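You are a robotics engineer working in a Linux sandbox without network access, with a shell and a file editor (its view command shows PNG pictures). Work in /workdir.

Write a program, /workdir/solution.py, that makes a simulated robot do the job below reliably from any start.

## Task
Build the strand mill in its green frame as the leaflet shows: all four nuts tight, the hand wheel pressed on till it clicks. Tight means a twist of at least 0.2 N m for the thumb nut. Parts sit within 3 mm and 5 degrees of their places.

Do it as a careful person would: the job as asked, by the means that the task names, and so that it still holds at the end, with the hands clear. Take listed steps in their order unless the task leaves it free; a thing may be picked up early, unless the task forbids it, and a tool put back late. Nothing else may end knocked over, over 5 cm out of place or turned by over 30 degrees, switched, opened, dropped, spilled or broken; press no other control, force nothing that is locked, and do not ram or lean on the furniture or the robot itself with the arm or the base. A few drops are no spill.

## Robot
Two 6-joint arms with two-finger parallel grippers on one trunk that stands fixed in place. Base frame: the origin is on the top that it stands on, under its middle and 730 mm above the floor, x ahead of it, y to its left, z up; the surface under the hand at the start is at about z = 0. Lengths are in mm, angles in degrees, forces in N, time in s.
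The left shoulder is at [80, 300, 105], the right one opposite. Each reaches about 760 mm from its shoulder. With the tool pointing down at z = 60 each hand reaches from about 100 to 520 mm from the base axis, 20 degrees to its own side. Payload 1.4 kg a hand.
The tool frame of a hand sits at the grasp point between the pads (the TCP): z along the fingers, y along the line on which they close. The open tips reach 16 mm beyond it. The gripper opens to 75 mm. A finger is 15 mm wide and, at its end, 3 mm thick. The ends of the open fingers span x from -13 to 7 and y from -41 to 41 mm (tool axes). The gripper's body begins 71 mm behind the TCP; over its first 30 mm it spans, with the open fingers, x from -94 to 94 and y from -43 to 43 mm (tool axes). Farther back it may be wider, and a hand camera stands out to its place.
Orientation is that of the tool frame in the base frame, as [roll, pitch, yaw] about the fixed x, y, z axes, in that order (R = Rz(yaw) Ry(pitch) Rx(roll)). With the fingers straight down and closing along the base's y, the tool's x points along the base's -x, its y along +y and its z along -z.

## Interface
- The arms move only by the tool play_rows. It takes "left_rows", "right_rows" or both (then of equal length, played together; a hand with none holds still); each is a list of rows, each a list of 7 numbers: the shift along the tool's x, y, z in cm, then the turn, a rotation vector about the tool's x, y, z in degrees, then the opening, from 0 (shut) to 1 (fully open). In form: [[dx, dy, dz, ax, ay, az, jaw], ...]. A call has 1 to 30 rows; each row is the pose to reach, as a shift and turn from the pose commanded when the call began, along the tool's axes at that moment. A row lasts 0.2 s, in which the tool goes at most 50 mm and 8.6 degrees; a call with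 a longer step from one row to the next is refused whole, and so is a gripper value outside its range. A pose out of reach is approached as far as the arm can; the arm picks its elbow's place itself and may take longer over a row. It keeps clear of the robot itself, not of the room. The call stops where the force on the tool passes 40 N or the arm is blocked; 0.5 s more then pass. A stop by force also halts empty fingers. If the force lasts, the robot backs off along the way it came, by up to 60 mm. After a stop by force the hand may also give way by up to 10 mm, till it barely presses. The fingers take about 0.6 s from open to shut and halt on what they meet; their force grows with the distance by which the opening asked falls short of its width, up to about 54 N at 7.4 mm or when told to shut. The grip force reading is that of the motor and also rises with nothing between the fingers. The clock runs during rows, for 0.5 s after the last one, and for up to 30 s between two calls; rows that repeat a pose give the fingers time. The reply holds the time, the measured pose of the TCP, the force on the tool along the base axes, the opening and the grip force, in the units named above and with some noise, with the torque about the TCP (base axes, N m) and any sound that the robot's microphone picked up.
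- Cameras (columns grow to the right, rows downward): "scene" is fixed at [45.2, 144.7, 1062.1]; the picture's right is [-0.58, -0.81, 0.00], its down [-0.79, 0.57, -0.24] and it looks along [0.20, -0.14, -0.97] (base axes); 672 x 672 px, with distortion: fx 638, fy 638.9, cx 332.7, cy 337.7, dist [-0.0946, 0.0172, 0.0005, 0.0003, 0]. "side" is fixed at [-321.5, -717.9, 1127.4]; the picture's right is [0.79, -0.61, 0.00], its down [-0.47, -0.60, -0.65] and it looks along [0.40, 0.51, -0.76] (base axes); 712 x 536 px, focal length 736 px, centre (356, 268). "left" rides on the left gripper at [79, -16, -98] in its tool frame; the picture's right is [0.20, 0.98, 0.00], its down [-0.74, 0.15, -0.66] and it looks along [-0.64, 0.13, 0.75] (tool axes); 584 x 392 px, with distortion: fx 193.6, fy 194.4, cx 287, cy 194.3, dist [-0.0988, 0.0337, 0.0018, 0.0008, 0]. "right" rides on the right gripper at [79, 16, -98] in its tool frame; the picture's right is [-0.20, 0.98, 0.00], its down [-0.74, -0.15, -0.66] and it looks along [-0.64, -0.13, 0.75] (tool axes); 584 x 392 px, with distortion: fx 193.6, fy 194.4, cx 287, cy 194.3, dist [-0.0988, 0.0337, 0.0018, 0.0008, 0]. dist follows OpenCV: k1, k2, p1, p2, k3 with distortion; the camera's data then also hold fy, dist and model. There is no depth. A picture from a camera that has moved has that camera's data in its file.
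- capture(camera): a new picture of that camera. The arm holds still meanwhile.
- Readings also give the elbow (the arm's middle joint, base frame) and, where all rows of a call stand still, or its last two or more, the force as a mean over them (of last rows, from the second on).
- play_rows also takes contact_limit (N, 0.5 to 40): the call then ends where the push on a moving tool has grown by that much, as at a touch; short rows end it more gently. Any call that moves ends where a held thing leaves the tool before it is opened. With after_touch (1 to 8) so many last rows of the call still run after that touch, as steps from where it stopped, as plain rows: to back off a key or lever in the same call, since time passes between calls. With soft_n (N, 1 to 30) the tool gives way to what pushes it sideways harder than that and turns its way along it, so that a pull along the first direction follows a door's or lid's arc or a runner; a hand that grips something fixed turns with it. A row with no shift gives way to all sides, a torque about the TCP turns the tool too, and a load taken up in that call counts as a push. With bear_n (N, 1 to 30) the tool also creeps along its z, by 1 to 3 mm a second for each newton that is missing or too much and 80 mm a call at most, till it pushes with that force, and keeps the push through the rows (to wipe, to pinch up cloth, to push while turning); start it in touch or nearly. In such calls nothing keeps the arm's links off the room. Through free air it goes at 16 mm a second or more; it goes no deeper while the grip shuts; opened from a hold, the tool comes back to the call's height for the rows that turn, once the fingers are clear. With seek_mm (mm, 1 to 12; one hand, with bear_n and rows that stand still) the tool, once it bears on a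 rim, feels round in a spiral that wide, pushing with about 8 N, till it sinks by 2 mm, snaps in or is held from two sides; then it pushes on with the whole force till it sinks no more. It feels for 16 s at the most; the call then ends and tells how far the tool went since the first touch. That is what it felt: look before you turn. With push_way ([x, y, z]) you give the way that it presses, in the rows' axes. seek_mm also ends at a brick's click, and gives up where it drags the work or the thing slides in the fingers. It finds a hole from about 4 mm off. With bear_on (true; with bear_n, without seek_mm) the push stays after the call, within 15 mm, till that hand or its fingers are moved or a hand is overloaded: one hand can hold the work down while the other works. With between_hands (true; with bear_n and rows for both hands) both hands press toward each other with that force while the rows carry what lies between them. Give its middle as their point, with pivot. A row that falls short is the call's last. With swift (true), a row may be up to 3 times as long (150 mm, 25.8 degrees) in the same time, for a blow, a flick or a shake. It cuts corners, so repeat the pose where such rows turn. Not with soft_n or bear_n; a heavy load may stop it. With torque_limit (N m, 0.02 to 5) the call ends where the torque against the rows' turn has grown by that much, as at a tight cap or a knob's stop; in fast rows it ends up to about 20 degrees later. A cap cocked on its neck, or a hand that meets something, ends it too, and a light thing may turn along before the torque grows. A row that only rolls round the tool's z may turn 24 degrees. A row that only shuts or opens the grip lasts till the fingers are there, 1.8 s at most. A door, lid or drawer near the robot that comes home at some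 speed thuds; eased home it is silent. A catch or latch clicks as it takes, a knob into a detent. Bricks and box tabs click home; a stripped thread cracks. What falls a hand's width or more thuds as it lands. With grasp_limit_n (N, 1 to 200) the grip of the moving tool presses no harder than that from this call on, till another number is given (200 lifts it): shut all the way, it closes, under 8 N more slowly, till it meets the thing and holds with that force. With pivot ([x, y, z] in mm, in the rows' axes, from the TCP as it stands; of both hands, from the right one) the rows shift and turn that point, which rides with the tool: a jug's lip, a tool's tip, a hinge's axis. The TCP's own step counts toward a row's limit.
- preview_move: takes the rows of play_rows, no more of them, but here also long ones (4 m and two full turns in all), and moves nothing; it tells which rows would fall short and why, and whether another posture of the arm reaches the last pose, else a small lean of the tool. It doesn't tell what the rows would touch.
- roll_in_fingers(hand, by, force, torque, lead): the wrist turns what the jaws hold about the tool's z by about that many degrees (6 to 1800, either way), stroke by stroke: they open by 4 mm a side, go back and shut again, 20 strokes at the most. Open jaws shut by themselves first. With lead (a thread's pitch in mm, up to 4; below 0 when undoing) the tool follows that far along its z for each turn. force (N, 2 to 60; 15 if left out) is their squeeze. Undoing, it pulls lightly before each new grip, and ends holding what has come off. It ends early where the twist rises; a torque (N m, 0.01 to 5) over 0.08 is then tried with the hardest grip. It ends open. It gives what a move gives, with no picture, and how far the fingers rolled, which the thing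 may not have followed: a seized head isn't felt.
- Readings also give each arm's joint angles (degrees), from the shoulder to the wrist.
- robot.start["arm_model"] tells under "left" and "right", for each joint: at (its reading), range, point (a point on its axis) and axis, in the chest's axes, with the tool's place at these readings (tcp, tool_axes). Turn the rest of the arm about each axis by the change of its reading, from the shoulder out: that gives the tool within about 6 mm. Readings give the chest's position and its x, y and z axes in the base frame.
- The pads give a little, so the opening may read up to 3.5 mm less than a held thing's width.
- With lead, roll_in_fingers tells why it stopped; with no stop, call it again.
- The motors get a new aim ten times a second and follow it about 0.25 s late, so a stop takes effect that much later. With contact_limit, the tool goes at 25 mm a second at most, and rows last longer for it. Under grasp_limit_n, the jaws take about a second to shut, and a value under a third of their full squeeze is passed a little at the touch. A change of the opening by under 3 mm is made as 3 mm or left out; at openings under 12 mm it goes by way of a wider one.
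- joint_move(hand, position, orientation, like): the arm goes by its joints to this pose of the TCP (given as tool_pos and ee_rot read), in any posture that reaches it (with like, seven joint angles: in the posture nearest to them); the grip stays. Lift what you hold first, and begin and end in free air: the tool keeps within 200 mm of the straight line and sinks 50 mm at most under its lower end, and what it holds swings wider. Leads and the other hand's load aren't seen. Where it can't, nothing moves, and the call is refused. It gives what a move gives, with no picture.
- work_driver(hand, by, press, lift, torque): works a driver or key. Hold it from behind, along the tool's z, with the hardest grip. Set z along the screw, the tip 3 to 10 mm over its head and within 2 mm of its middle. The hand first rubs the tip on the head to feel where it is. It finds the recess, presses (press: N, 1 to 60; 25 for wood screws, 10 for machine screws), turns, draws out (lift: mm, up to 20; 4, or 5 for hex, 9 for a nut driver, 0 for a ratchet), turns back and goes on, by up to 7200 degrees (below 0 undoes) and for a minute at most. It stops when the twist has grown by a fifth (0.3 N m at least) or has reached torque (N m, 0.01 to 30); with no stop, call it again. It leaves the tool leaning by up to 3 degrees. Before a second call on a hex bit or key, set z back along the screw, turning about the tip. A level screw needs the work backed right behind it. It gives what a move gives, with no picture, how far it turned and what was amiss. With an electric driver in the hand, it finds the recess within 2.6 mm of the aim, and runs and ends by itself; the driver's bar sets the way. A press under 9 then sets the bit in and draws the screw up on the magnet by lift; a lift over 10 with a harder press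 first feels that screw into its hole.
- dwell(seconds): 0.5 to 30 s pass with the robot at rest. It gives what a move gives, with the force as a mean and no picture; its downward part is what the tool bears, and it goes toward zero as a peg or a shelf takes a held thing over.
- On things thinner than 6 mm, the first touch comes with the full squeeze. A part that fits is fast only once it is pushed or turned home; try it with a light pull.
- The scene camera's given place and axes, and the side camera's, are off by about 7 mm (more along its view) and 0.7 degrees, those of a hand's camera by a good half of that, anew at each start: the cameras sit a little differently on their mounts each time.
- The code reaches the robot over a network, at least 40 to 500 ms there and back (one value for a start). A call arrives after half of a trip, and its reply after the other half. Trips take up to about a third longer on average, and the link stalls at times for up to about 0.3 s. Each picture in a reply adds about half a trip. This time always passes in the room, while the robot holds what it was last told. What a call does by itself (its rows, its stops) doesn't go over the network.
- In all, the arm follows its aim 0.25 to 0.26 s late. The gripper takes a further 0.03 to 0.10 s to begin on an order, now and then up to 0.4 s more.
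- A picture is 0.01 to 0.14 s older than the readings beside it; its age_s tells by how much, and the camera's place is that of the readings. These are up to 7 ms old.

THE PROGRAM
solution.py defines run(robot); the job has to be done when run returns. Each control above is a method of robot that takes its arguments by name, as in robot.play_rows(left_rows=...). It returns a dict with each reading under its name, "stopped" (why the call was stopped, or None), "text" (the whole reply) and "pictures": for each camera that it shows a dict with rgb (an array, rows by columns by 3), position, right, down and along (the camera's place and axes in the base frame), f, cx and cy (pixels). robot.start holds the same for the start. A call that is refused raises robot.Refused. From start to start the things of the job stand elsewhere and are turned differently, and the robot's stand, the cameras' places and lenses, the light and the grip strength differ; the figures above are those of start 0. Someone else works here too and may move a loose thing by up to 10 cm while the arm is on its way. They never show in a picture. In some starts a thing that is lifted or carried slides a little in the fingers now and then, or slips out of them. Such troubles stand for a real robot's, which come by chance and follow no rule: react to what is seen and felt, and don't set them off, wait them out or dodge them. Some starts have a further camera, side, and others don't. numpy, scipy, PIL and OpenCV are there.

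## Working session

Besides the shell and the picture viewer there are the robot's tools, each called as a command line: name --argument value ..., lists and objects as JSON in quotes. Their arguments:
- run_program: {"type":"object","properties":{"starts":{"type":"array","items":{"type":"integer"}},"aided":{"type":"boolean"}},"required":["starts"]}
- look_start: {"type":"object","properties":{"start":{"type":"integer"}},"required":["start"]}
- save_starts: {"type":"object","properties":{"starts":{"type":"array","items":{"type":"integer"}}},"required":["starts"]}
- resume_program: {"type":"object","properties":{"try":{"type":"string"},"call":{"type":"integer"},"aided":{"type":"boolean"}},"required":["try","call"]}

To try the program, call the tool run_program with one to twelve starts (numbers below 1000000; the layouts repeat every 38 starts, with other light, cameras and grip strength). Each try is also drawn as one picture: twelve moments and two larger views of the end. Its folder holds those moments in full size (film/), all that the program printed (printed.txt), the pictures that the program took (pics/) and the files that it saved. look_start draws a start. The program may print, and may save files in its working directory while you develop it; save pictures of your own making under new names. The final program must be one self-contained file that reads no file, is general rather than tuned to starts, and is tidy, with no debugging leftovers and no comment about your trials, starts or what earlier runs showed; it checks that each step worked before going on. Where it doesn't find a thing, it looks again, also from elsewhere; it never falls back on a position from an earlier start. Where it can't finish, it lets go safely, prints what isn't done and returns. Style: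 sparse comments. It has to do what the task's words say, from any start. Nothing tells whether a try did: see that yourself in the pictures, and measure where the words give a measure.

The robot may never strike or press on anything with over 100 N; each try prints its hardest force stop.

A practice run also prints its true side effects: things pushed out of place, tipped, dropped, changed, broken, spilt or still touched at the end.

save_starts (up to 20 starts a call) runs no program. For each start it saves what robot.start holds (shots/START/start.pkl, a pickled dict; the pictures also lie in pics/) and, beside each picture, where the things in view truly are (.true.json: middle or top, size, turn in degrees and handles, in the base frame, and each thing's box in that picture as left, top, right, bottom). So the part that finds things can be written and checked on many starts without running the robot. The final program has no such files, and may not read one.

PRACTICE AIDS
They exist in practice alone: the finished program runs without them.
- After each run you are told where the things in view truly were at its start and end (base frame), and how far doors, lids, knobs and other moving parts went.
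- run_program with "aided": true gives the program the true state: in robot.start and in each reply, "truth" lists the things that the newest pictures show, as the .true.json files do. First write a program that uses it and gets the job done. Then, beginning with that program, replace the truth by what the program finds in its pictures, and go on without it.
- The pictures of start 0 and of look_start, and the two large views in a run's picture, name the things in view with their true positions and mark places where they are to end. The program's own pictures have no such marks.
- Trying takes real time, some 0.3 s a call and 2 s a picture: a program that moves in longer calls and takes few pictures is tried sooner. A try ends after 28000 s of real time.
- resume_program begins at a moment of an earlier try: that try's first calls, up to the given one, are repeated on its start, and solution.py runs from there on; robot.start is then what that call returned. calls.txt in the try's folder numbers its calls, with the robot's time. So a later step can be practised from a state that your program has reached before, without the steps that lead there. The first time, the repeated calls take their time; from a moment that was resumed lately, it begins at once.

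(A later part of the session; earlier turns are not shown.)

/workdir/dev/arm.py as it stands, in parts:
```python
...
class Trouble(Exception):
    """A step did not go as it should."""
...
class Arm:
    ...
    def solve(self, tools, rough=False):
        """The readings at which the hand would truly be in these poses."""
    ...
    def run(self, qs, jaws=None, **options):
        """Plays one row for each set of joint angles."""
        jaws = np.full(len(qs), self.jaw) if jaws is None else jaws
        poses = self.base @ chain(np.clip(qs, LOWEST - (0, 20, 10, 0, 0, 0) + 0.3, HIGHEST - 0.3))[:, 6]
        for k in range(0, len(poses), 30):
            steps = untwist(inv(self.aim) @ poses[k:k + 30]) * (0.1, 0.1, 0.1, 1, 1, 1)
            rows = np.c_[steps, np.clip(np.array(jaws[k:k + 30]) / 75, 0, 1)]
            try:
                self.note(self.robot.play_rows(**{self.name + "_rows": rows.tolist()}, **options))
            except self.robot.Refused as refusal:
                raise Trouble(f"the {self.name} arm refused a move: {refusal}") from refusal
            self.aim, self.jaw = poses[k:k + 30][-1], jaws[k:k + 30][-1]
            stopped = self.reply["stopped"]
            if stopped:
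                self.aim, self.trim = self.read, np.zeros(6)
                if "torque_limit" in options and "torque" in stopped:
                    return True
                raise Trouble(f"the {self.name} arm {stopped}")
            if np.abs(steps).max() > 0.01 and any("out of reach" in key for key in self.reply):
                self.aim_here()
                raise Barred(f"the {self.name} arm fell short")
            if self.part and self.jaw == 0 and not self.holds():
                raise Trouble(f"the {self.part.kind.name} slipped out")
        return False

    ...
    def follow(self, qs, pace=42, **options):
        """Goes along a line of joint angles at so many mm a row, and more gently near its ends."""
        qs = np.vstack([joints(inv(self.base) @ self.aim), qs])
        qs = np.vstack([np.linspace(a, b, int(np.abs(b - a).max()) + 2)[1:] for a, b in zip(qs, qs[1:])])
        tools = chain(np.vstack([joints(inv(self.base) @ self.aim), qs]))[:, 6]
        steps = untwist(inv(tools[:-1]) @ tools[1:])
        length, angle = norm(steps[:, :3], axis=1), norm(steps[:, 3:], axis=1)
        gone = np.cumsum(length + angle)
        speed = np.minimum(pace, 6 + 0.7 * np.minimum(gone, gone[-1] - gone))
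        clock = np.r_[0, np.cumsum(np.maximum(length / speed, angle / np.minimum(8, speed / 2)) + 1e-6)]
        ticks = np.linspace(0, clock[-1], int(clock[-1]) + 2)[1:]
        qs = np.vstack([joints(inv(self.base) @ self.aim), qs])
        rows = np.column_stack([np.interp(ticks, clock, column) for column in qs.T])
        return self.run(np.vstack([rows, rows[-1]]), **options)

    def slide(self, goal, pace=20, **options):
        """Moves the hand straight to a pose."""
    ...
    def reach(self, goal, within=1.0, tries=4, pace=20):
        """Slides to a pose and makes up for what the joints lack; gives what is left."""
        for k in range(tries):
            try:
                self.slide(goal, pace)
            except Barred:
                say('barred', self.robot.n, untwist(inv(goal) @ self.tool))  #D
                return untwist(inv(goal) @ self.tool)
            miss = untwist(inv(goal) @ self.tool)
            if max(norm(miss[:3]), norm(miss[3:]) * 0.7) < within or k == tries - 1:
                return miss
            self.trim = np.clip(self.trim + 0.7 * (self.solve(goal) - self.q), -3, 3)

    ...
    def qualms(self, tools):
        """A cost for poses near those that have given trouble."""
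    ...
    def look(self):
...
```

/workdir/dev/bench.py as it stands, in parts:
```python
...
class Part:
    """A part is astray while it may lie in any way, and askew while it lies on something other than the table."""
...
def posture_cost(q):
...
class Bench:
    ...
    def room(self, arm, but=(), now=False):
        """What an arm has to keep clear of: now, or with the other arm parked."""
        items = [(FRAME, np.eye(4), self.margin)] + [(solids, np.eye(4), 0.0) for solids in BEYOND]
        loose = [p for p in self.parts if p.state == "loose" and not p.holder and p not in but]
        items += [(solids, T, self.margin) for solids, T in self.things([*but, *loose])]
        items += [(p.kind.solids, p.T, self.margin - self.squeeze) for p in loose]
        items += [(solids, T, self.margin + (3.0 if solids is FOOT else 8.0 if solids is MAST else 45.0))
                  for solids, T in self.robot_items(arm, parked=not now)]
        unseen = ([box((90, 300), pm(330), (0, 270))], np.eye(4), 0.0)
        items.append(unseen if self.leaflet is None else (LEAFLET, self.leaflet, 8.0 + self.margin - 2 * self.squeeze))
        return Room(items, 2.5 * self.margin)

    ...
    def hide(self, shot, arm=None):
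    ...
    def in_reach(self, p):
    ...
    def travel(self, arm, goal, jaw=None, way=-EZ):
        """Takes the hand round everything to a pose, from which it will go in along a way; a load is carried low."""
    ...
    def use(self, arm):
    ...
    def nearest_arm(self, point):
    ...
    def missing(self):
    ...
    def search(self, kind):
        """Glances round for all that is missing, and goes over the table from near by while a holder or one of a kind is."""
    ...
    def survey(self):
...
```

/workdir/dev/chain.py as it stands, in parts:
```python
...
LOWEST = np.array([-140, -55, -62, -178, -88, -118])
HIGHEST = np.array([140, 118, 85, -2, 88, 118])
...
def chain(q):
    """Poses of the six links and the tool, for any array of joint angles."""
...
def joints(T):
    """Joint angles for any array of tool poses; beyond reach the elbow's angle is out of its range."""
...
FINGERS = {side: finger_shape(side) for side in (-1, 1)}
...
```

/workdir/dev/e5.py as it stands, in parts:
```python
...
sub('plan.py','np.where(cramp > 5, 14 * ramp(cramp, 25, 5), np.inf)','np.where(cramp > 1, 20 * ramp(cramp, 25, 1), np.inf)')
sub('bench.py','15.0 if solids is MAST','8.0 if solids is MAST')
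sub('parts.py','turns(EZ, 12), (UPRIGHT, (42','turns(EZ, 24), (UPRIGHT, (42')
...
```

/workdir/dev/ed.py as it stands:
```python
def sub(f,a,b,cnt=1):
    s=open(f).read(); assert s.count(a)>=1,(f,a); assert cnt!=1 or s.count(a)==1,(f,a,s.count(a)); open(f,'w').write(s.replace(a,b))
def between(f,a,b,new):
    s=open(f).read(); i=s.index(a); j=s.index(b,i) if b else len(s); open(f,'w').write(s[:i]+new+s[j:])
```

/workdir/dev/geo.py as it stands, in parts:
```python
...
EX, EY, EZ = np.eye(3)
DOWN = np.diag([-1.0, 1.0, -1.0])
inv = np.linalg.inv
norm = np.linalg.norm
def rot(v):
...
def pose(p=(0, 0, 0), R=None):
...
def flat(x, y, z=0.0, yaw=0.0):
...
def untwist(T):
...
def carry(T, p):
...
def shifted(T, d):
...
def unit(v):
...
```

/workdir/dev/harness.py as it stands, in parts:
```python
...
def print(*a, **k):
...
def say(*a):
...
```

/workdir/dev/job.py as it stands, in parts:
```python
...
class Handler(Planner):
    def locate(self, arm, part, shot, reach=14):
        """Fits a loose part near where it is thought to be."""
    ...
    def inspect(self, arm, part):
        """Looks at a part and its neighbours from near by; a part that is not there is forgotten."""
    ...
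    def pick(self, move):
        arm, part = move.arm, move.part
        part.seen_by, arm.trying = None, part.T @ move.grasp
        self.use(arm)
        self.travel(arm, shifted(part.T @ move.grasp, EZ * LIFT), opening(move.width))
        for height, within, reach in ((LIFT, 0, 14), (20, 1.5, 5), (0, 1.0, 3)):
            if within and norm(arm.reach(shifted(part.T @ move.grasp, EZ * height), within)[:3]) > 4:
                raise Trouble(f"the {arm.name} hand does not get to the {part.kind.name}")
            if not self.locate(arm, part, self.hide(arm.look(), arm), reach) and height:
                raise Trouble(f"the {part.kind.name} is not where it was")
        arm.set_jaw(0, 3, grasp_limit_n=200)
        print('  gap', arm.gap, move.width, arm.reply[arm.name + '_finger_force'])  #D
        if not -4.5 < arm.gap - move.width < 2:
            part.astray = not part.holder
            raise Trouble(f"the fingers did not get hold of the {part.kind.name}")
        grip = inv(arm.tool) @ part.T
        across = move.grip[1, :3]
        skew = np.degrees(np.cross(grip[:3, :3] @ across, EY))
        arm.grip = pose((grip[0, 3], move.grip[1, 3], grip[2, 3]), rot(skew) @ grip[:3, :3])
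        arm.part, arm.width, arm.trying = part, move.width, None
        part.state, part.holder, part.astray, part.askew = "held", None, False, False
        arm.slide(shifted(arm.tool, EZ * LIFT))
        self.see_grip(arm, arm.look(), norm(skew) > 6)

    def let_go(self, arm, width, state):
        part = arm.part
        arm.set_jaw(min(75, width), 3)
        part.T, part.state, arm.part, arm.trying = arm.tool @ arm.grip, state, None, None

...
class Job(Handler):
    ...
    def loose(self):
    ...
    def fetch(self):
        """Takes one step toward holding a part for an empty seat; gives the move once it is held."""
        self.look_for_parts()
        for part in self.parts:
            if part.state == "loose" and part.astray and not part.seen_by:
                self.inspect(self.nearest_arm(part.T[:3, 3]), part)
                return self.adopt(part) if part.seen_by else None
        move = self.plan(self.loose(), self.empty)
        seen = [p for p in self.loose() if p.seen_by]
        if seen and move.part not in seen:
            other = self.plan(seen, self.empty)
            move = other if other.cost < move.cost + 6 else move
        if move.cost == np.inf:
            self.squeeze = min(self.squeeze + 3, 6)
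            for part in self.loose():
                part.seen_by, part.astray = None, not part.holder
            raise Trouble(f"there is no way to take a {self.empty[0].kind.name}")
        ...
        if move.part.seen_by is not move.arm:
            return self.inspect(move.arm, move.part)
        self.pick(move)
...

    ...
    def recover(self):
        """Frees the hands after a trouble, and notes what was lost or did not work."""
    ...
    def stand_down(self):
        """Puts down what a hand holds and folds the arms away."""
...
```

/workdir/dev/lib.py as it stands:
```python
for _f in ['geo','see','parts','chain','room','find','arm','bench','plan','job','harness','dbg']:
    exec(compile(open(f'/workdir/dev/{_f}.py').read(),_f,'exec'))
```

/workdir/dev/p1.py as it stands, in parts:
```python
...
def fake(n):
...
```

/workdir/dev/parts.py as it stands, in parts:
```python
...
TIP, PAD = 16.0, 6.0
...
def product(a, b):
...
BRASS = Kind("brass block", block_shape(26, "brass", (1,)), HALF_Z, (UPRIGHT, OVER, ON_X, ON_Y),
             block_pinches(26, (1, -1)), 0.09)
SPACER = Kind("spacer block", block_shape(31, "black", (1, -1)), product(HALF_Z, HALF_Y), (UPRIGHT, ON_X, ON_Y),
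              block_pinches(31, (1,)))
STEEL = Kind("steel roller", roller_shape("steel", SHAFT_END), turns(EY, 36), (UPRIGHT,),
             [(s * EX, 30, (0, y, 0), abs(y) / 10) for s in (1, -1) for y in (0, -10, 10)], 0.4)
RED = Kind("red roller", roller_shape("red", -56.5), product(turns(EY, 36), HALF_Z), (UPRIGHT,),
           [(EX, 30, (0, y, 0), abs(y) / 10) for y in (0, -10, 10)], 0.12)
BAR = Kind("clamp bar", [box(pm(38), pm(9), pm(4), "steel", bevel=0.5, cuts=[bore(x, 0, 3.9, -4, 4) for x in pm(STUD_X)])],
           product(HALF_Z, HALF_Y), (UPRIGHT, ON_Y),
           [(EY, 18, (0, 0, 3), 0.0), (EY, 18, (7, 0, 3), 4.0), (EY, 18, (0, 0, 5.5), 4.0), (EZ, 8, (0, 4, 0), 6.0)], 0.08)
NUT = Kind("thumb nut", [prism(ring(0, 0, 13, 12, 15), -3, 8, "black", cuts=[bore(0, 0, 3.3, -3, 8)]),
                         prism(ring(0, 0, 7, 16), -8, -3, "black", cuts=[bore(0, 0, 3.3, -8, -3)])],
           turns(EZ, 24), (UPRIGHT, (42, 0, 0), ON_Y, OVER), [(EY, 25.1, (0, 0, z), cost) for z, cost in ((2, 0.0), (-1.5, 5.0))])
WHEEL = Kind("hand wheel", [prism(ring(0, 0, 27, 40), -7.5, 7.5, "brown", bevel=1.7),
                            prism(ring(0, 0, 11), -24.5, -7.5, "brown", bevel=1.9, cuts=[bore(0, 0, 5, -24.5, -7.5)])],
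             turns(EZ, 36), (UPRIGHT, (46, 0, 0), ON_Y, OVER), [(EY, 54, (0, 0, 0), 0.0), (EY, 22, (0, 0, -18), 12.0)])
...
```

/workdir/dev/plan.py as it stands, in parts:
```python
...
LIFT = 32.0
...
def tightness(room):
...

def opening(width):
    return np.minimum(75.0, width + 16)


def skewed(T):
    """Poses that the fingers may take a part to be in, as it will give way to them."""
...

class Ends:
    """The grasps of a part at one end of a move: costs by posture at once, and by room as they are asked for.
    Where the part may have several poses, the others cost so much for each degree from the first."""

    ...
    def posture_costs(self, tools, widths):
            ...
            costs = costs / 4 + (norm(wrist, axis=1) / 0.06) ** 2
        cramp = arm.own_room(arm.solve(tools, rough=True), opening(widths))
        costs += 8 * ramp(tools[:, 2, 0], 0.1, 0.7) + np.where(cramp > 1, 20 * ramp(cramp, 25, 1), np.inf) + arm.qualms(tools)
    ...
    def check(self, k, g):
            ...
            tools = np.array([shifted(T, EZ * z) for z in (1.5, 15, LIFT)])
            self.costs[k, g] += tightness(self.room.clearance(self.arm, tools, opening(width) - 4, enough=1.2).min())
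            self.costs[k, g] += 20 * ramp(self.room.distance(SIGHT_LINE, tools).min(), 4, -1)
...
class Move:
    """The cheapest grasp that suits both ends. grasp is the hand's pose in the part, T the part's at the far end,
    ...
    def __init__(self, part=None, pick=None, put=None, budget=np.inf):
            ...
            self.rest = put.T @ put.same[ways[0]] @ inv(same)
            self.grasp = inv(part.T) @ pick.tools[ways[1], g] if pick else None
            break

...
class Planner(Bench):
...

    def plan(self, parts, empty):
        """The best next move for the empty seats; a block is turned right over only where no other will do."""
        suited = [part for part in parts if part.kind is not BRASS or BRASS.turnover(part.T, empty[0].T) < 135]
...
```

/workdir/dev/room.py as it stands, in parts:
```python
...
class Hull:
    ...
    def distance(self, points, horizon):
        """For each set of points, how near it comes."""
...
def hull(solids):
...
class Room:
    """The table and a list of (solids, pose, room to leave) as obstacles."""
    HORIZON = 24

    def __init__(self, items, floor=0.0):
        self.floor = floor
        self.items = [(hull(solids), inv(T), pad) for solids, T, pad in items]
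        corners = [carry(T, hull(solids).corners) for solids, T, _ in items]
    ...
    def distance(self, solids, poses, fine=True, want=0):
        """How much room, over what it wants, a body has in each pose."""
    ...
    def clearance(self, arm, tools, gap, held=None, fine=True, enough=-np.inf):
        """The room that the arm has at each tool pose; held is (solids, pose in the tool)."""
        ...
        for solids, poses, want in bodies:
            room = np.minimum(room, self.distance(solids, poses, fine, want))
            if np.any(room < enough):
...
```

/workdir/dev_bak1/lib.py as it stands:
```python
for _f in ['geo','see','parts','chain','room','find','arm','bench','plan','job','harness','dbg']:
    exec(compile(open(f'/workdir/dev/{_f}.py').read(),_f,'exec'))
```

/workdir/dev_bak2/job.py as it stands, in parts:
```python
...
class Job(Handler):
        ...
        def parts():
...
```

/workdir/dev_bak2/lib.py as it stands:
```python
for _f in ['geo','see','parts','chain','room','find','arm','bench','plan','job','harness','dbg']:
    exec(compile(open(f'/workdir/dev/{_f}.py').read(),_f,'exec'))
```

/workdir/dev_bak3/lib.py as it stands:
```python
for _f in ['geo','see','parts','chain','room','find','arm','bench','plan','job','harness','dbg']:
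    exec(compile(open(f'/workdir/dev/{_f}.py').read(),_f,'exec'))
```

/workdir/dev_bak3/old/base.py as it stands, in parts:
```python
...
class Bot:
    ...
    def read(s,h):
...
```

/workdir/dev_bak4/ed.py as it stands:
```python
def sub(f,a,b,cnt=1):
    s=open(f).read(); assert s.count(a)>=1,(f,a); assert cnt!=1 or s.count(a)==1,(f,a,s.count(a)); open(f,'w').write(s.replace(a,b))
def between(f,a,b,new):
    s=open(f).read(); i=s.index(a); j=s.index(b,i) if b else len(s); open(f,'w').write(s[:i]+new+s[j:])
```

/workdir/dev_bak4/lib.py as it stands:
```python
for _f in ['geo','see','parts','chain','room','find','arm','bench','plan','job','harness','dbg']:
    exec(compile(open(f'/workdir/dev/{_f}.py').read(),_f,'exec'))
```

```bash
cd /workdir/dev && cp -r /workdir/dev /workdir/dev_bak5 2>/dev/null; cat > e7.py <<'EOF'
from ed import *
sub('plan.py','''TILTS = ''','''RAKES = np.array([pose(R=rot(EY * ahead) @ rot(EX * aside) @ rot(EZ * spin) @ DOWN)
                  for ahead in range(-45, 46, 15) for aside in range(-30, 31, 15) for spin in (0, 180)])
TILTS = ''')
sub('plan.py','''class Ends:
''','''def rakes(part, bearing, gap):
    """Poses of the hand, fingertips just over the table, from which it pushes a part that way, and their overhang."""
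    place = flat(*part.T[:2, 3], 0, bearing)
    corners = carry(inv(place) @ part.T, part.kind.corners)
    tips = carry(RAKES, np.vstack([hull(FINGERS[side]).wires[True] + EY * side * gap / 2 for side in (-1, 1)]))
    heights = tips[..., 2] - tips[..., 2].min(1, keepdims=True) + 2.5
    high, low = (np.where(heights < z, tips[..., 0], -np.inf).max(1) for z in (corners[:, 2].max() + 2, 7))
    tools = RAKES.copy()
    tools[:, :3, 3] = np.c_[corners[:, 0].min() - 6 - high, (TIP - PAD) * -RAKES[:, 1, 2], (heights - tips[..., 2])[:, 0]]
    return place @ tools, high - low


class Ends:
''')
sub('plan.py','''    def plan(self, parts, empty):
''','''    def nudge(self, part):
        """The best push along the table that brings a hemmed-in part to where it is easy to take:
        cost, arm, the hand's first pose, the part's shift, and the opening."""
        kind, best = part.kind, (np.inf,)
        gap, rooms = min(25.0, kind.widths.min() / 2 + 2), {arm: self.room(arm, [part]) for arm in self.arms}
        for arm, bearing in itertools.product(self.arms, range(0, 360, 15)):
            room, way = rooms[arm], rot(EZ * bearing)[0] * (1, -1, 0)
            tools, costs = rakes(part, bearing, gap)
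            costs = costs / 3 + (tools[:, 2, 1] / 0.3) ** 2 + (tools[:, 2, 0] / 0.5) ** 2 + arm.qualms(tools)
            worst, need = np.zeros(len(tools)), min(4, room.distance(kind.solids, shifted(part.T, EZ * 5)[None])[0] - 1)
            for length, lift in [(-6, LIFT), (-6, 12)] + [(length, 0) for length in range(-6, 130, 12)]:
                left = np.flatnonzero(costs + worst + length / 8 < best[0])
                place = shifted(part.T, way * max(length, 0))
                if not len(left) or room.distance(kind.solids, shifted(place, EZ * 5)[None])[0] < need:
                    break
                at = shifted(tools[left], way * (length + 6) + EZ * lift)
                worst[left] = np.maximum(worst[left], posture_cost(arm.solve(at, rough=True)) + 3 * tightness(
                    room.clearance(arm, shifted(at, EZ * 4), gap, fine=False)))
                cost = (costs + worst).min() + length / 8
                if length > 24 and length % 24 == 6 and cost < best[0]:
                    budget = min(14, best[0] - cost)
                    cost += min(Move(part, None, Ends(other, rooms[other], kind, place), budget) for other in self.arms).cost
                    if cost < best[0]:
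                        best = cost, arm, tools[(costs + worst).argmin()], way * length, gap
        return best

    def plan(self, parts, empty):
''')
sub('job.py','''    def let_go(self, arm, width, state):''','''    def push_aside(self, part, arm, start, shift, gap):
        """Slides a part along the table with the fingertips."""
        part.seen_by, arm.trying, start = None, start, shifted(start, -part.T[:3, 3])
        self.use(arm)
        self.travel(arm, shifted(start, part.T[:3, 3] + EZ * LIFT), gap)
        for height in (12, 0):
            self.locate(arm, part, self.hide(arm.look(), arm), 5)
            if norm(arm.reach(shifted(start, part.T[:3, 3] + EZ * height), 1.5)[:3]) > 5:
                raise Trouble(f"the {arm.name} hand does not get behind the {part.kind.name}")
        part.T, part.astray = shifted(part.T, shift), True
        end = shifted(start, part.T[:3, 3] + 6 * unit(shift))
        arm.refuge = end[:3, 3] + EZ * LIFT, -EZ
        arm.slide(end, 5)
        say('pushed', part.kind.name, arm.name, shift, untwist(inv(end) @ arm.tool), arm.force, self.robot.n)  #D
        arm.slide(shifted(end, -8 * unit(shift) + EZ * 3))
        arm.slide(shifted(arm.tool, EZ * LIFT))
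        arm.trying = None

    def let_go(self, arm, width, state):''')
sub('job.py','''        if move.cost == np.inf:
            self.squeeze = min''','''        for part in self.loose() * int(move.cost > 80):
            if not part.holder and not part.askew:
                if not part.seen_by:
                    return self.inspect(self.nearest_arm(part.T[:3, 3]), part)
                cost, *push = self.nudge(part)
                print('nudge', cost, move.cost)  #D
                if cost + 20 < move.cost:
                    return self.push_aside(part, *push)
        if move.cost == np.inf:
            self.squeeze = min''')
sub('arm.py','''        poses = self.base @ chain(np.clip(qs, LOWEST - (0, 20, 10, 0, 0, 0) + 0.3, HIGHEST - 0.3))[:, 6]''','''        poses = self.base @ chain(qs)[:, 6]''')
sub('arm.py','''        qs = np.vstack([joints(inv(self.base) @ self.aim), qs])
        qs = np.vstack([np.linspace(a, b, int(np.abs(b - a).max()) + 2)[1:] for a, b in zip(qs, qs[1:])])
        tools = chain(np.vstack([joints(inv(self.base) @ self.aim), qs]))[:, 6]
''','''        qs = np.vstack([joints(inv(self.base) @ self.aim), np.clip(qs, LOWEST - (0, 20, 10, 0, 0, 0) + 0.3, HIGHEST - 0.3)])
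        qs = np.vstack([qs[0]] + [np.linspace(a, b, int(np.abs(b - a).max()) + 2)[1:] for a, b in zip(qs, qs[1:])])
        tools = chain(qs)[:, 6]
''')
sub('arm.py','''        qs = np.vstack([joints(inv(self.base) @ self.aim), qs])
        rows = ''','''        rows = ''')
sub('arm.py','self.trim + 0.7 * (self.solve(goal) - self.q)','self.trim + 0.7 / (1 + k / 2) * (self.solve(goal) - self.q)')
EOF
python3 e7.py; cat > c3.py <<'EOF'
exec(open('/workdir/dev/lib.py').read())
for run,st in ((32,63),(32,4),(32,53)):
    R=Run(run,st);ks=sorted(R.check)
    n=ks[-1] if st!=53 else max(k for k in ks if k<=824)
    b=R.job(n);b.robot=None;b.squeeze=0
    part=[p for p in b.parts if p.state=='loose' and p.kind is NUT][0]
    t=time.time();c=b.nudge(part);print(st,part.T[:3,3],'%.0fs'%(time.time()-t),c[0])
    if len(c)>1:
        _,a,T,sh,gap=c;room=b.room(a,[part])
        print('  ',a.name,sh,gap,'z',T[:3,2],'y',T[:3,1],T[:3,3]-part.T[:3,3],'q',a.solve(T).round(),room.clearance(a,np.array([shifted(T,sh*s+EZ*4) for s in np.linspace(0,1.1,6)]),gap))
EOF
python3 c3.py
```

```text
63 [73.43 31.9   8.  ] 2s inf
4 [-290.68 -256.85    8.  ] 1s 33.34382106107818
   left [46.77 27.    0.  ] 14.55 z [-0.46 -0.57 -0.68] y [ 0.64 -0.75  0.18] [-25.87 -11.95  11.62] q [-89.  21.  23. -85. -28. -43.] [1.53 1.53 1.53 1.53 1.53 1.53]
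53 [-267.43 -333.68    8.  ] 1s inf
```

```bash
cd /workdir/dev && cat > c4.py <<'EOF'
exec(open('/workdir/dev/lib.py').read())
for run,st in ((32,63),(32,53)):
    R=Run(run,st);ks=sorted(R.check)
    n=ks[-1] if st!=53 else max(k for k in ks if k<=824)
    b=R.job(n);b.robot=None;b.squeeze=0
    part=[p for p in b.parts if p.state=='loose' and p.kind is NUT][0]
    for a in b.arms:
      room=b.room(a,[part])
      for bearing in range(0,360,15):
        way=rot(EZ*bearing)[:,0];tools,ov=rakes(part,bearing,14.5)
        pc=posture_cost(a.solve(tools,rough=True));ok=np.isfinite(pc)
        if not ok.any():continue
        cl=np.array([room.clearance(a,shifted(tools[ok],way*l+EZ*4),14.5,fine=False) for l in (0,20,40,60)])
        k=cl[:3].min(0).argmax()
        if cl[:3,k].min()>-8:print(st,a.name,bearing,ok.sum(),cl[:,k],'z',tools[ok][k][:3,2],'q',a.solve(tools[ok][k]).round(),'path',[round(float(room.distance(NUT.solids,shifted(part.T,way*l+EZ*5)[None])[0])) for l in (0,20,40,80)],
          'ease',[round(float(min(99,min(Move(part,None,Ends(o,b.room(o,[part]),NUT,shifted(part.T,way*l)),30) for o in b.arms).cost))) for l in (30,54,78)])
EOF
python3 c4.py
```

```text
63 left 60 53 [ -6.26  -4.66  -2.47 -14.88] z [ 0.02  0.55 -0.84] q [-36.  41. -16.  -8.  25. 107.] path [5, 5, 2, -18] ease [99, 99, 99]
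63 left 90 32 [-7.2  -7.2  -5.88 -2.92] z [ 0.  0. -1.] q [-34.  32.  -3. -34.  -2. -54.] path [5, 5, 5, 5] ease [99, 99, 4]
63 left 105 27 [-6.79 -3.29 -2.18 -2.38] z [ 0.  0. -1.] q [-32.  35.  -8. -32.  -2. -40.] path [5, 5, 1, 5] ease [99, 99, 3]
63 left 120 23 [-0.36 -2.49 -6.96 -9.75] z [ 0.13 -0.22 -0.97] q [-27.  25.   6. -49. -10. -30.] path [5, 1, -4, 5] ease [99, 99, 6]
63 left 270 45 [-4.62 -1.27 -1.98 -1.91] z [ 0.  0. -1.] q [-14.  20.  15. -39.  -1. 107.] path [5, 5, 5, 5] ease [99, 99, 99]
63 left 285 37 [-3.72  1.3  -5.45 -2.54] z [ 0.13 -0.48 -0.87] q [ -1.  13.  36. -62. -30. 111.] path [5, 5, 5, 5] ease [4, 4, 1]
63 left 300 33 [-5.66 -2.67 -3.27 -8.67] z [ 0.  0. -1.] q [-25.  25.   7. -37.  -2. -32.] path [5, 5, 5, 1] ease [3, 99, 99]
63 right 75 11 [-5.5  -7.29 -0.79 -3.4 ] z [-0.07  0.73 -0.68] q [ 41.  42. -12. -63.  37.  27.] path [5, 5, 5, -5] ease [99, 99, 99]
63 right 255 6 [-3.4  -2.09 -4.43 -7.33] z [-0.07  0.73 -0.68] q [ 45.  56. -38. -54.  35.  23.] path [5, 5, 1, -4] ease [99, 99, 99]
53 left 225 24 [  1.51  -6.37  -6.29 -11.53] z [-0.3  -0.67 -0.68] q [-88.  16.  30. -92. -19. -36.] path [5, 3, 5, 5] ease [29, 26, 16]
53 right 0 32 [  5.53   5.53  -7.24 -15.04] z [ 0.43 -0.5  -0.75] q [129.  25.  27. -10.  -1.  41.] path [5, 5, 5, 5] ease [99, 99, 21]
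53 right 45 29 [  2.14  -4.67  -4.18 -10.52] z [ 0.66 -0.05 -0.75] q [ 135.    1.   44.  -12.  -25. -108.] path [5, 5, 5, 5] ease [99, 12, 1]
53 right 225 40 [-2.35 -3.11 -2.19 -5.69] z [ 0.51 -0.2  -0.84] q [124.   4.  46. -21. -18.  91.] path [5, 3, 5, 5] ease [29, 26, 16]
53 right 300 28 [  5.53   5.53  -7.95 -25.93] z [ 0.65 -0.12 -0.75] q [130.  22.  29. -17. -24. -12.] path [5, -4, -8, -8] ease [99, 99, 99]
53 right 345 30 [ -5.99  -5.99  -7.23 -21.18] z [ 0.59 -0.43 -0.68] q [131.  31.  23.  -8.  -9.  22.] path [5, 5, 3, -5] ease [99, 99, 99]
```

```bash
cd /workdir/dev && cat > e8.py <<'EOF'
from ed import *
sub('room.py','''    """The table and a list of (solids, pose, room to leave) as obstacles."""
    HORIZON = 24

    def __init__(self, items, floor=0.0):
        self.floor = floor
''','''    """The table and a list of (solids, pose, room to leave) as obstacles. Care, from 1 down, scales the room that the
    arm wants, and how much wider than a part the fingers open."""
    HORIZON = 24

    def __init__(self, items, floor, care):
        self.floor, self.care, self.play = floor, care, 3 + 13 * care
''')
sub('room.py','self.distance(solids, poses, fine, want))','self.distance(solids, poses, fine, want * self.care))')
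sub('bench.py','return Room(items, 2.5 * self.margin)','return Room(items, 2.5 * self.margin, 1 - self.squeeze / 9)')
sub('plan.py','''def opening(width):
    return np.minimum(75.0, width + 16)
''','''def opening(width, play=16):
    return np.minimum(75.0, width + play)
''')
sub('plan.py','rough=True), opening(widths))','rough=True), opening(widths, self.room.play))')
sub('plan.py','''            self.costs[k, g] += tightness(self.room.clearance(self.arm, tools, opening(width) - 4, enough=1.2).min())''',
'''            gap = opening(width, 0.75 * self.room.play)
            self.costs[k, g] += tightness(self.room.clearance(self.arm, tools, gap, enough=1.2).min())''')
sub('plan.py','''            self.grasp = inv(part.T) @ pick.tools[ways[1], g] if pick else None
''','''            if pick:
                self.grasp, self.gap = inv(part.T) @ pick.tools[ways[1], g], opening(self.width, pick.room.play)
''')
sub('job.py','EZ * LIFT), opening(move.width))','EZ * LIFT), move.gap)')
sub('plan.py','keepdims=True) + 2.5','keepdims=True) + 3')
sub('plan.py','room.clearance(arm, shifted(at, EZ * 4), gap, fine=False)))','room.clearance(arm, shifted(at, EZ * 2), gap, fine=False)))')
sub('plan.py','+ 3 * tightness(','+ 2 * tightness(')
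sub('plan.py','''                if length > 24 and length % 24 == 6 and cost < best[0]:
                    budget = min(14, best[0] - cost)''','''                if length > 0 and length % 24 == 18 and cost < best[0]:
                    budget = min(25, best[0] - cost)''')
sub('plan.py','rot(EZ * bearing)[0] * (1, -1, 0)','rot(EZ * bearing) @ EX')
EOF
python3 e8.py; cat > c3.py <<'EOF'
exec(open('/workdir/dev/lib.py').read())
for run,st in ((32,63),(32,4),(32,53)):
  R=Run(run,st);ks=sorted(R.check)
  n=ks[-1] if st!=53 else max(k for k in ks if k<=824)
  b=R.job(n);b.robot=None
  part=[p for p in b.parts if p.state=='loose' and p.kind is NUT][0]
  for b.squeeze in (0,3,6):
    t=time.time();m=b.plan([part],b.empty);print(st,'squeeze',b.squeeze,'plan %.0f'%m.cost,'%.0fs'%(time.time()-t),*([m.arm.name,bool(m.seat),(part.T@m.grasp)[:3,2],m.arm.solve(part.T@m.grasp).round()] if m.cost<np.inf else []))
    t=time.time();c=b.nudge(part);print('   nudge %.0fs'%(time.time()-t),c[0])
    if len(c)>1:
        _,a,T,sh,gap=c;room=b.room(a,[part])
        print('  ',a.name,sh,gap,'z',T[:3,2],'y',T[:3,1],T[:3,3]-part.T[:3,3],'q',a.solve(T).round(),room.clearance(a,np.array([shifted(T,sh*s+EZ*2) for s in np.linspace(0,1.1,6)]),gap),flush=True)
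EOF
python3 c3.py
```

```text
63 squeeze 0 plan inf 55s
   nudge 2s inf
63 squeeze 3 plan 23 4s left False [ 0. -0. -1.] [-28.  32.  -4. -33.  -2. -30.]
   nudge 2s inf
63 squeeze 6 plan 11 1s left True [-0.06  0.11 -0.99] [-30.  39. -13. -24.   2. -28.]
   nudge 3s 17.45495711312234
   right [-4.66 17.39  0.  ] 14.55 z [-0.18  0.68 -0.71] y [-0.97 -0.26  0.  ] [  9.15 -34.15  11.19] q [ 41.  49. -26. -48.  40.  54.] [5.   5.   4.92 5.   5.   4.63]
4 squeeze 0 plan inf 12s
   nudge 2s 29.666697661967376
   left [-66.   0.   0.] 14.55 z [-0.22 -0.5  -0.84] y [-0.13  0.87 -0.48] [29.74  5.   15.44] q [-76.  22.  22. -73. -20.  86.] [4.38 2.64 2.19 5.   5.   1.44]
4 squeeze 3 plan inf 13s
   nudge 1s 24.350441025261542
   left [36.37 21.    0.  ] 14.55 z [-0.29 -0.47 -0.84] y [ 0.6  -0.77  0.22] [-22.3   -9.89  13.93] q [-93.  24.  11. -68. -15. -47.] [2.45 1.33 1.8  3.84 5.   5.  ]
4 squeeze 6 plan 29 1s left True [-0.21 -0.68 -0.71] [-88.  16.  30. -92. -13. -12.]
   nudge 1s 21.423658768518823
   left [40.57 10.87  0.  ] 14.55 z [-0.17 -0.31 -0.93] y [ 0.31 -0.92  0.25] [-25.25  -4.09  14.53] q [-97.  28.   2. -52.  -8. -63.] [2.76 5.   4.17 3.5  3.66 1.32]
53 squeeze 0 plan inf 14s
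   nudge 1s inf
53 squeeze 3 plan inf 15s
   nudge 1s inf
53 squeeze 6 plan 61 5s right False [ 0.48 -0.37 -0.79] [123.  20.  33. -17. -11.  13.]
   nudge 1s inf
```

```bash
cd /workdir/dev && python3 - <<'EOF'
from ed import *
sub('plan.py','''            room, way = rooms[arm], rot(EZ * bearing) @ EX
''','''            room, way = rooms[arm], rot(EZ * bearing) @ EX
            if way[0] < -0.1 and carry(inv(arm.foot), part.T[:3, 3])[0] < 120:
                continue
''')
EOF
cat > p7.py <<'EOF'
exec(open('p1.py').read().split("if __name__")[0])
rng=np.random.default_rng(int(sys.argv[1]));t00=time.time()
while time.time()-t00<500:
    n=int(rng.choice(list(f2.R)));b=fake(n);L=b.arms[1]
    kind=[NUT,NUT,BRASS,SPACER,WHEEL,BAR][rng.integers(6)]
    part=[p for p in b.parts if p.kind is kind][0]
    b.parts=[p for p in b.parts if p is part or rng.random()<.4 and p.kind not in(STEEL,RED,BAR)]
    for st in b.steps[:6]:
        if st[0].kind is kind:break
        for s in st:q=Part(s.kind,s.T);q.state='placed';b.parts.append(q)
    room=b.room(L,[part]);room.items=[(h,i,0) for h,i,p in room.items]
    while True:
        rest=kind.rests[0 if rng.random()<.5 else rng.integers(len(kind.rests))]
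        part.T=flat(rng.uniform(-300,150),rng.uniform(-400,400),0,rng.uniform(0,360))@rest
        room.floor=-50;d=room.distance(kind.solids,part.T[None])[0]
        if 1<d<12 and b.in_reach(part.T[:3,3]) and carry(L.base@inv(L.foot),part.T[:3,3])[0]>20:break
    o=[n,kind.name,part.T[:3,3].round(),'up %.1f'%part.T[2,2],'d%.0f'%d]
    for b.squeeze in (0,3,6):
        c=min(Move(part,None,Ends(a,b.room(a,[part]),kind,skewed(part.T)),70) for a in b.arms).cost
        o.append('| %.0f'%c)
        if c<45:break
        o.append('n%.0f'%b.nudge(part)[0])
    print(*o,flush=True)
EOF
(timeout 570 python3 p7.py 1 > p7a.txt 2>&1 & timeout 570 python3 p7.py 2 > p7b.txt 2>&1; wait); cat p7a.txt p7b.txt | wc -l; cat p7a.txt p7b.txt | grep " n[0-9i]"
```

```text
518
1 clamp bar [-230.  -91.    9.] up 0.0 d6 | inf ninf | inf n19 | 11
20 thumb nut [-269. -336.    8.] up 1.0 d11 | inf ninf | inf ninf | inf ninf
5 thumb nut [-232. -240.   13.] up 0.0 d5 | inf ninf | inf ninf | inf ninf
34 thumb nut [ 149. -160.   11.] up 0.7 d2 | inf ninf | inf n35 | 6
0 brass block [ 71. -39.   9.] up 0.0 d3 | inf ninf | 27
3 brass block [-244.  -95.    9.] up 0.0 d1 | 45 ninf | 35
6 clamp bar [-279.   40.    4.] up 1.0 d11 | inf n41 | inf n35 | 46 n32
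6 thumb nut [-211. -371.    8.] up 1.0 d11 | inf ninf | inf ninf | 53 ninf
8 clamp bar [-277.  -25.    4.] up 1.0 d2 | inf ninf | inf ninf | inf ninf
15 thumb nut [-227.   16.    8.] up -1.0 d10 | inf ninf | inf ninf | inf ninf
19 thumb nut [141. -88.   8.] up 1.0 d6 | inf n30 | 4
2 thumb nut [-272.   73.    8.] up 1.0 d4 | inf ninf | inf ninf | inf n43
26 brass block [71. 64. 13.] up 1.0 d4 | inf n18 | 34
25 clamp bar [-228.   37.    4.] up 1.0 d3 | inf n34 | inf n20 | 38
5 thumb nut [ 66. -23.  11.] up 0.7 d2 | inf ninf | inf n36 | inf n29
2 thumb nut [-268. -333.    8.] up 1.0 d8 | inf ninf | inf ninf | inf ninf
11 spacer block [ 74. -55.   9.] up 0.0 d8 | inf n20 | inf n20 | 33
31 thumb nut [-258.  168.    8.] up 1.0 d7 | inf ninf | inf ninf | inf ninf
11 thumb nut [-277.  265.   11.] up 0.7 d8 | inf ninf | inf ninf | inf ninf
17 thumb nut [-203.  272.    8.] up -1.0 d12 | inf ninf | inf ninf | inf ninf
22 spacer block [-203.  179.   16.] up 1.0 d9 | inf ninf | inf ninf | inf ninf
4 thumb nut [-251.  307.   13.] up 0.0 d2 | inf ninf | inf ninf | inf ninf
30 thumb nut [-235. -236.    8.] up 1.0 d9 | inf ninf | inf ninf | inf ninf
8 clamp bar [-229. -201.    9.] up 0.0 d6 | inf ninf | inf ninf | inf ninf
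10 thumb nut [-165.  347.    8.] up -1.0 d2 | inf n35 | 26
3 thumb nut [ 79. 118.  13.] up 0.0 d11 | inf ninf | 6
3 thumb nut [80. 26.  8.] up 1.0 d5 | inf ninf | inf ninf | 22
54 spacer block [-139. -311.   16.] up 1.0 d5 | inf ninf | inf n54 | inf n50
38 spacer block [116.  10.   9.] up 0.0 d8 | inf n20 | 12
13 brass block [-211.  386.   13.] up 1.0 d9 | 50 ninf | 50 ninf | 48 ninf
13 thumb nut [-285. -383.   11.] up 0.7 d9 | inf ninf | inf ninf | inf ninf
22 thumb nut [-298.   71.    8.] up 1.0 d4 | inf ninf | inf ninf | inf ninf
4 spacer block [-208. -359.   16.] up 1.0 d10 | 50 ninf | 48 ninf | 47 ninf
38 brass block [123. -46.  13.] up 1.0 d3 | inf ninf | 2
27 hand wheel [-284. -214.   24.] up 1.0 d5 | inf ninf | inf ninf | inf ninf
4 thumb nut [-249.   71.    8.] up 1.0 d4 | inf ninf | inf ninf | inf ninf
20 brass block [-207. -207.   13.] up 1.0 d11 | inf ninf | inf ninf | inf ninf
4 hand wheel [-271.  321.    8.] up -1.0 d2 | 67 ninf | inf ninf | inf ninf
17 brass block [-210. -285.   13.] up 1.0 d8 | inf ninf | inf ninf | inf ninf
33 thumb nut [-219. -375.    8.] up 1.0 d3 | inf ninf | inf ninf | inf ninf
3 clamp bar [  44. -373.    4.] up 1.0 d8 | inf ninf | inf n28 | 30
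7 thumb nut [-214.  195.   11.] up 0.7 d9 | inf ninf | 43
21 brass block [-162.   64.   13.] up 1.0 d8 | 48 ninf | 46 ninf | 44
5 clamp bar [ 38. -91.   4.] up 1.0 d1 | inf ninf | inf ninf | inf n17
28 thumb nut [-229. -194.   11.] up 0.7 d3 | inf ninf | inf ninf | inf ninf
1 spacer block [-211. -358.    9.] up 0.0 d2 | inf ninf | inf ninf | inf ninf
15 clamp bar [-96.  40.   9.] up 0.0 d3 | inf n22 | 13
26 thumb nut [-283.  -48.    8.] up 1.0 d2 | inf ninf | inf ninf | inf n45
14 clamp bar [97.  7.  9.] up 0.0 d9 | inf n23 | inf n23 | inf n23
26 clamp bar [-185.  292.    4.] up 1.0 d2 | 52 ninf | 52 ninf | 49 ninf
3 clamp bar [-244.  212.    4.] up 1.0 d8 | inf n10 | 26
23 thumb nut [-211.  192.    8.] up 1.0 d2 | inf ninf | inf ninf | inf ninf
3 thumb nut [-298. -208.   13.] up 0.0 d1 | inf ninf | inf ninf | inf ninf
21 thumb nut [-170. -337.   11.] up 0.7 d10 | inf n21 | 37
5 thumb nut [ 147. -119.   11.] up 0.7 d2 | inf ninf | 18
29 thumb nut [-219. -249.    8.] up 1.0 d5 | inf ninf | 33
21 thumb nut [-219. -338.    8.] up 1.0 d8 | inf ninf | inf ninf | inf ninf
31 thumb nut [-212.  278.    8.] up -1.0 d3 | inf ninf | inf ninf | inf ninf
27 clamp bar [ 29. 383.   9.] up 0.0 d8 | inf ninf | inf ninf | inf ninf
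2 spacer block [130. -95.  16.] up 1.0 d1 | inf ninf | 23
10 thumb nut [-216. -274.    8.] up 1.0 d8 | inf ninf | inf ninf | inf ninf
19 thumb nut [-246.   63.   11.] up 0.7 d11 | inf ninf | inf ninf | inf ninf
4 spacer block [-277. -138.   15.] up 1.0 d3 | inf n43 | inf n44 | inf n45
26 spacer block [68. 90.  9.] up 0.0 d5 | inf n16 | 30
21 thumb nut [-225.   18.    8.] up -1.0 d7 | inf ninf | inf ninf | inf ninf
23 spacer block [-295.   64.    9.] up 0.0 d5 | inf ninf | inf ninf | inf ninf
37 clamp bar [   5. -254.    4.] up 1.0 d5 | inf n10 | 10
7 thumb nut [149. 117.  11.] up 0.7 d1 | inf ninf | inf ninf | 24
36 spacer block [120.  88.   9.] up 0.0 d7 | inf n28 | 11
33 spacer block [-279. -289.   14.] up 0.0 d2 | inf ninf | inf ninf | inf ninf
25 spacer block [-289. -281.   16.] up 1.0 d10 | inf ninf | inf ninf | inf ninf
54 hand wheel [-273. -187.   24.] up 1.0 d3 | inf ninf | inf ninf | inf ninf
29 brass block [-256.  167.   13.] up 1.0 d4 | inf ninf | inf ninf | inf ninf
29 brass block [-207. -260.   14.] up 0.0 d10 | 46 ninf | 46 ninf | 44
37 spacer block [-245. -182.    9.] up 0.0 d11 | inf ninf | inf ninf | inf ninf
17 hand wheel [-221. -381.   24.] up 1.0 d5 | inf ninf | 60 ninf | inf ninf
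8 thumb nut [72. 62. 13.] up 0.0 d11 | inf n22 | 27
28 thumb nut [-221. -249.    8.] up 1.0 d4 | inf ninf | inf ninf | inf ninf
2 thumb nut [-270.  272.    8.] up 1.0 d3 | inf ninf | inf ninf | inf ninf
10 brass block [-212. -239.   13.] up 1.0 d6 | inf ninf | inf ninf | inf ninf
10 clamp bar [-244.  268.    4.] up 1.0 d3 | inf ninf | inf ninf | inf ninf
0 thumb nut [-294.  140.    8.] up 1.0 d3 | inf ninf | inf n43 | inf n40
24 thumb nut [-288.  164.    8.] up 1.0 d11 | inf ninf | inf ninf | inf ninf
35 clamp bar [-292.  -89.    4.] up 1.0 d8 | inf ninf | inf ninf | inf ninf
15 thumb nut [-234.   12.   11.] up 0.7 d11 | inf ninf | inf ninf | inf ninf
14 hand wheel [-287. -281.   24.] up 1.0 d5 | inf ninf | inf ninf | inf ninf
27 clamp bar [-95.  37.   4.] up 1.0 d2 | inf ninf | 11
37 clamp bar [-143.   27.    4.] up 1.0 d4 | inf n15 | 29
27 thumb nut [ 73. -31.   8.] up 1.0 d10 | inf ninf | inf n23 | 5
20 clamp bar [-249.  -86.    4.] up 1.0 d8 | inf ninf | inf ninf | inf ninf
```

```bash
cd /workdir/dev && python3 - <<'EOF'
from ed import *
between('job.py','''        for part in self.loose() * int(move.cost > 80):''','''        if move.cost == np.inf:
            self.squeeze = min''','''        for part in self.loose():
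            if move.cost > 80 and self.squeeze == 6 and part.seen_by and not part.holder and not part.askew:
                cost, *push = self.nudge(part)
                print('nudge', cost, move.cost)  #D
                if cost + 20 < move.cost:
                    return self.push_aside(part, *push)
''')
EOF
cat > x3.py <<'EOF'
def experiment(job):
    job.survey()
    job.empty=job.steps[6]
    if NUT in job.missing(): job.search(NUT)
    nuts=sorted([p for p in job.parts if p.kind is NUT],key=lambda p:p.T[0,3])
    for part in nuts[:1]+nuts[-1:]+[p for p in job.parts if p.kind is BRASS][:1]+[p for p in job.parts if p.kind is WHEEL]:
        try:
            job.squeeze=3
            job.inspect(job.nearest_arm(part.T[:3,3]),part)
            if not part.seen_by: job.inspect(job.arms[0],part)
            c,*push=job.nudge(part);say('nudge',part.kind.name,part.T[:3,3],c)
            if push:
                p0=part.T[:3,3].copy()
                job.push_aside(part,*push)
                job.inspect(push[0],part);say('moved',part.T[:3,3]-p0,'up %.2f'%part.T[2,2],bool(part.seen_by))
        except Trouble as t:
            say('TROUBLE',t);job.recover()
    job.stand_down()
EOF
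python3 build.py x3.py
```

```text
2409 lines
```

run_program --starts '[4,63]' --aided true

```text
start 4: the program ran to its end; ended at 10 s after 3 calls; force stops 0; side effects: none; picture: runs/033_start4/film.png
truly, at the start (base frame, mm): brass bearing block middle [283.0, -14.0, 13.0], turned 134.0 degrees; black spacer block middle [443.0, 13.0, 16.0], turned -7.0 degrees; brass bearing block middle [341.0, 252.0, 13.0], turned -84.0 degrees; brass bearing block middle [433.0, 88.0, 13.0], turned -9.0 degrees; black spacer block middle [502.0, 403.0, 16.0], turned -126.0 degrees; brass bearing block middle [432.0, 296.0, 13.0], turned -72.0 degrees; steel roller middle [253.0, 434.0, 25.0], turned 0.0 degrees; red rubber roller middle [317.0, 445.0, 25.0], turned 0.0 degrees; clamp bar middle [365.0, -46.0, 18.0], turned -90.0 degrees; clamp bar middle [365.0, -104.0, 18.0], turned -90.0 degrees; blue strand guide middle [335.0, -210.0, 46.0], turned -90.0 degrees; thumb nut middle [224.0, 245.0, 8.0], turned -168.0 degrees; thumb nut middle [207.0, -237.0, 8.0], turned 31.0 degrees; thumb nut middle [47.0, -150.0, 8.0], turned 86.0 degrees; thumb nut middle [462.0, -172.0, 8.0], turned -126.0 degrees; wooden hand wheel middle [477.0, -243.0, 16.0], turned 168.0 degrees
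truly, at the end (base frame, mm): brass bearing block middle [283.0, -14.0, 13.0], turned 134.0 degrees; black spacer block middle [443.0, 13.0, 16.0], turned -7.0 degrees; brass bearing block middle [341.0, 252.0, 13.0], turned -84.0 degrees; brass bearing block middle [433.0, 88.0, 13.0], turned -9.0 degrees; black spacer block middle [502.0, 403.0, 16.0], turned -126.0 degrees; brass bearing block middle [432.0, 296.0, 13.0], turned -72.0 degrees; steel roller middle [253.0, 434.0, 25.0], turned 0.0 degrees; red rubber roller middle [317.0, 445.0, 25.0], turned 0.0 degrees; clamp bar middle [365.0, -46.0, 18.0], turned -90.0 degrees; clamp bar middle [365.0, -104.0, 18.0], turned -90.0 degrees; blue strand guide middle [335.0, -210.0, 46.0], turned -90.0 degrees; thumb nut middle [224.0, 245.0, 8.0], turned -168.0 degrees; thumb nut middle [207.0, -237.0, 8.0], turned 31.0 degrees; thumb nut middle [47.0, -150.0, 8.0], turned 86.0 degrees; thumb nut middle [462.0, -172.0, 8.0], turned -126.0 degrees; wooden hand wheel middle [477.0, -243.0, 16.0], turned 168.0 degrees
3 e(4))] + self.things(but), astray, self.hunches() if astray else [])
  File "solution.py", line 865, in identify
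    room = Room([(solids, T, 0.0) for solids, T in things])
TypeError: Room.__init__() missing 2 required positional arguments: 'floor' and 'care'

calls 3 cpu 1

start 63: the program ran to its end; ended at 10 s after 3 calls; force stops 0; side effects: none; picture: runs/033_start63/film.png
truly, at the start (base frame, mm): brass bearing block middle [218.0, 230.0, 13.0], turned 91.0 degrees; black spacer block middle [392.0, 310.0, 16.0], turned 59.0 degrees; brass bearing block middle [382.0, 243.0, 13.0], turned -111.0 degrees; brass bearing block middle [494.0, 355.0, 13.0], turned 31.0 degrees; black spacer block middle [197.0, 174.0, 16.0], turned -4.0 degrees; brass bearing block middle [269.0, 298.0, 13.0], turned -73.0 degrees; steel roller middle [253.0, 434.0, 25.0], turned 0.0 degrees; red rubber roller middle [317.0, 445.0, 25.0], turned 0.0 degrees; clamp bar middle [365.0, -46.0, 18.0], turned -90.0 degrees; clamp bar middle [365.0, -104.0, 18.0], turned -90.0 degrees; blue strand guide middle [335.0, -210.0, 46.0], turned -90.0 degrees; thumb nut middle [409.0, 143.0, 8.0], turned 43.0 degrees; thumb nut middle [458.0, -182.0, 8.0], turned -117.0 degrees; thumb nut middle [121.0, 126.0, 8.0], turned -97.0 degrees; thumb nut middle [119.0, -216.0, 8.0], turned 158.0 degrees; wooden hand wheel middle [423.0, -305.0, 16.0], turned 149.0 degrees
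truly, at the end (base frame, mm): brass bearing block middle [218.0, 230.0, 13.0], turned 91.0 degrees; black spacer block middle [392.0, 310.0, 16.0], turned 59.0 degrees; brass bearing block middle [382.0, 243.0, 13.0], turned -111.0 degrees; brass bearing block middle [494.0, 355.0, 13.0], turned 31.0 degrees; black spacer block middle [197.0, 174.0, 16.0], turned -4.0 degrees; brass bearing block middle [269.0, 298.0, 13.0], turned -73.0 degrees; steel roller middle [253.0, 434.0, 25.0], turned 0.0 degrees; red rubber roller middle [317.0, 445.0, 25.0], turned 0.0 degrees; clamp bar middle [365.0, -46.0, 18.0], turned -90.0 degrees; clamp bar middle [365.0, -104.0, 18.0], turned -90.0 degrees; blue strand guide middle [335.0, -210.0, 46.0], turned -90.0 degrees; thumb nut middle [409.0, 143.0, 8.0], turned 43.0 degrees; thumb nut middle [458.0, -182.0, 8.0], turned -117.0 degrees; thumb nut middle [121.0, 126.0, 8.0], turned -97.0 degrees; thumb nut middle [119.0, -216.0, 8.0], turned 158.0 degrees; wooden hand wheel middle [423.0, -305.0, 16.0], turned 149.0 degrees
3 e(4))] + self.things(but), astray, self.hunches() if astray else [])
  File "solution.py", line 865, in identify
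    room = Room([(solids, T, 0.0) for solids, T in things])
TypeError: Room.__init__() missing 2 required positional arguments: 'floor' and 'care'

calls 3 cpu 1
```

```bash
cd /workdir/dev && sed -i 's/def __init__(self, items, floor, care):/def __init__(self, items, floor=0.0, care=1.0):/' room.py && python3 build.py x3.py
```

```text
2409 lines
```

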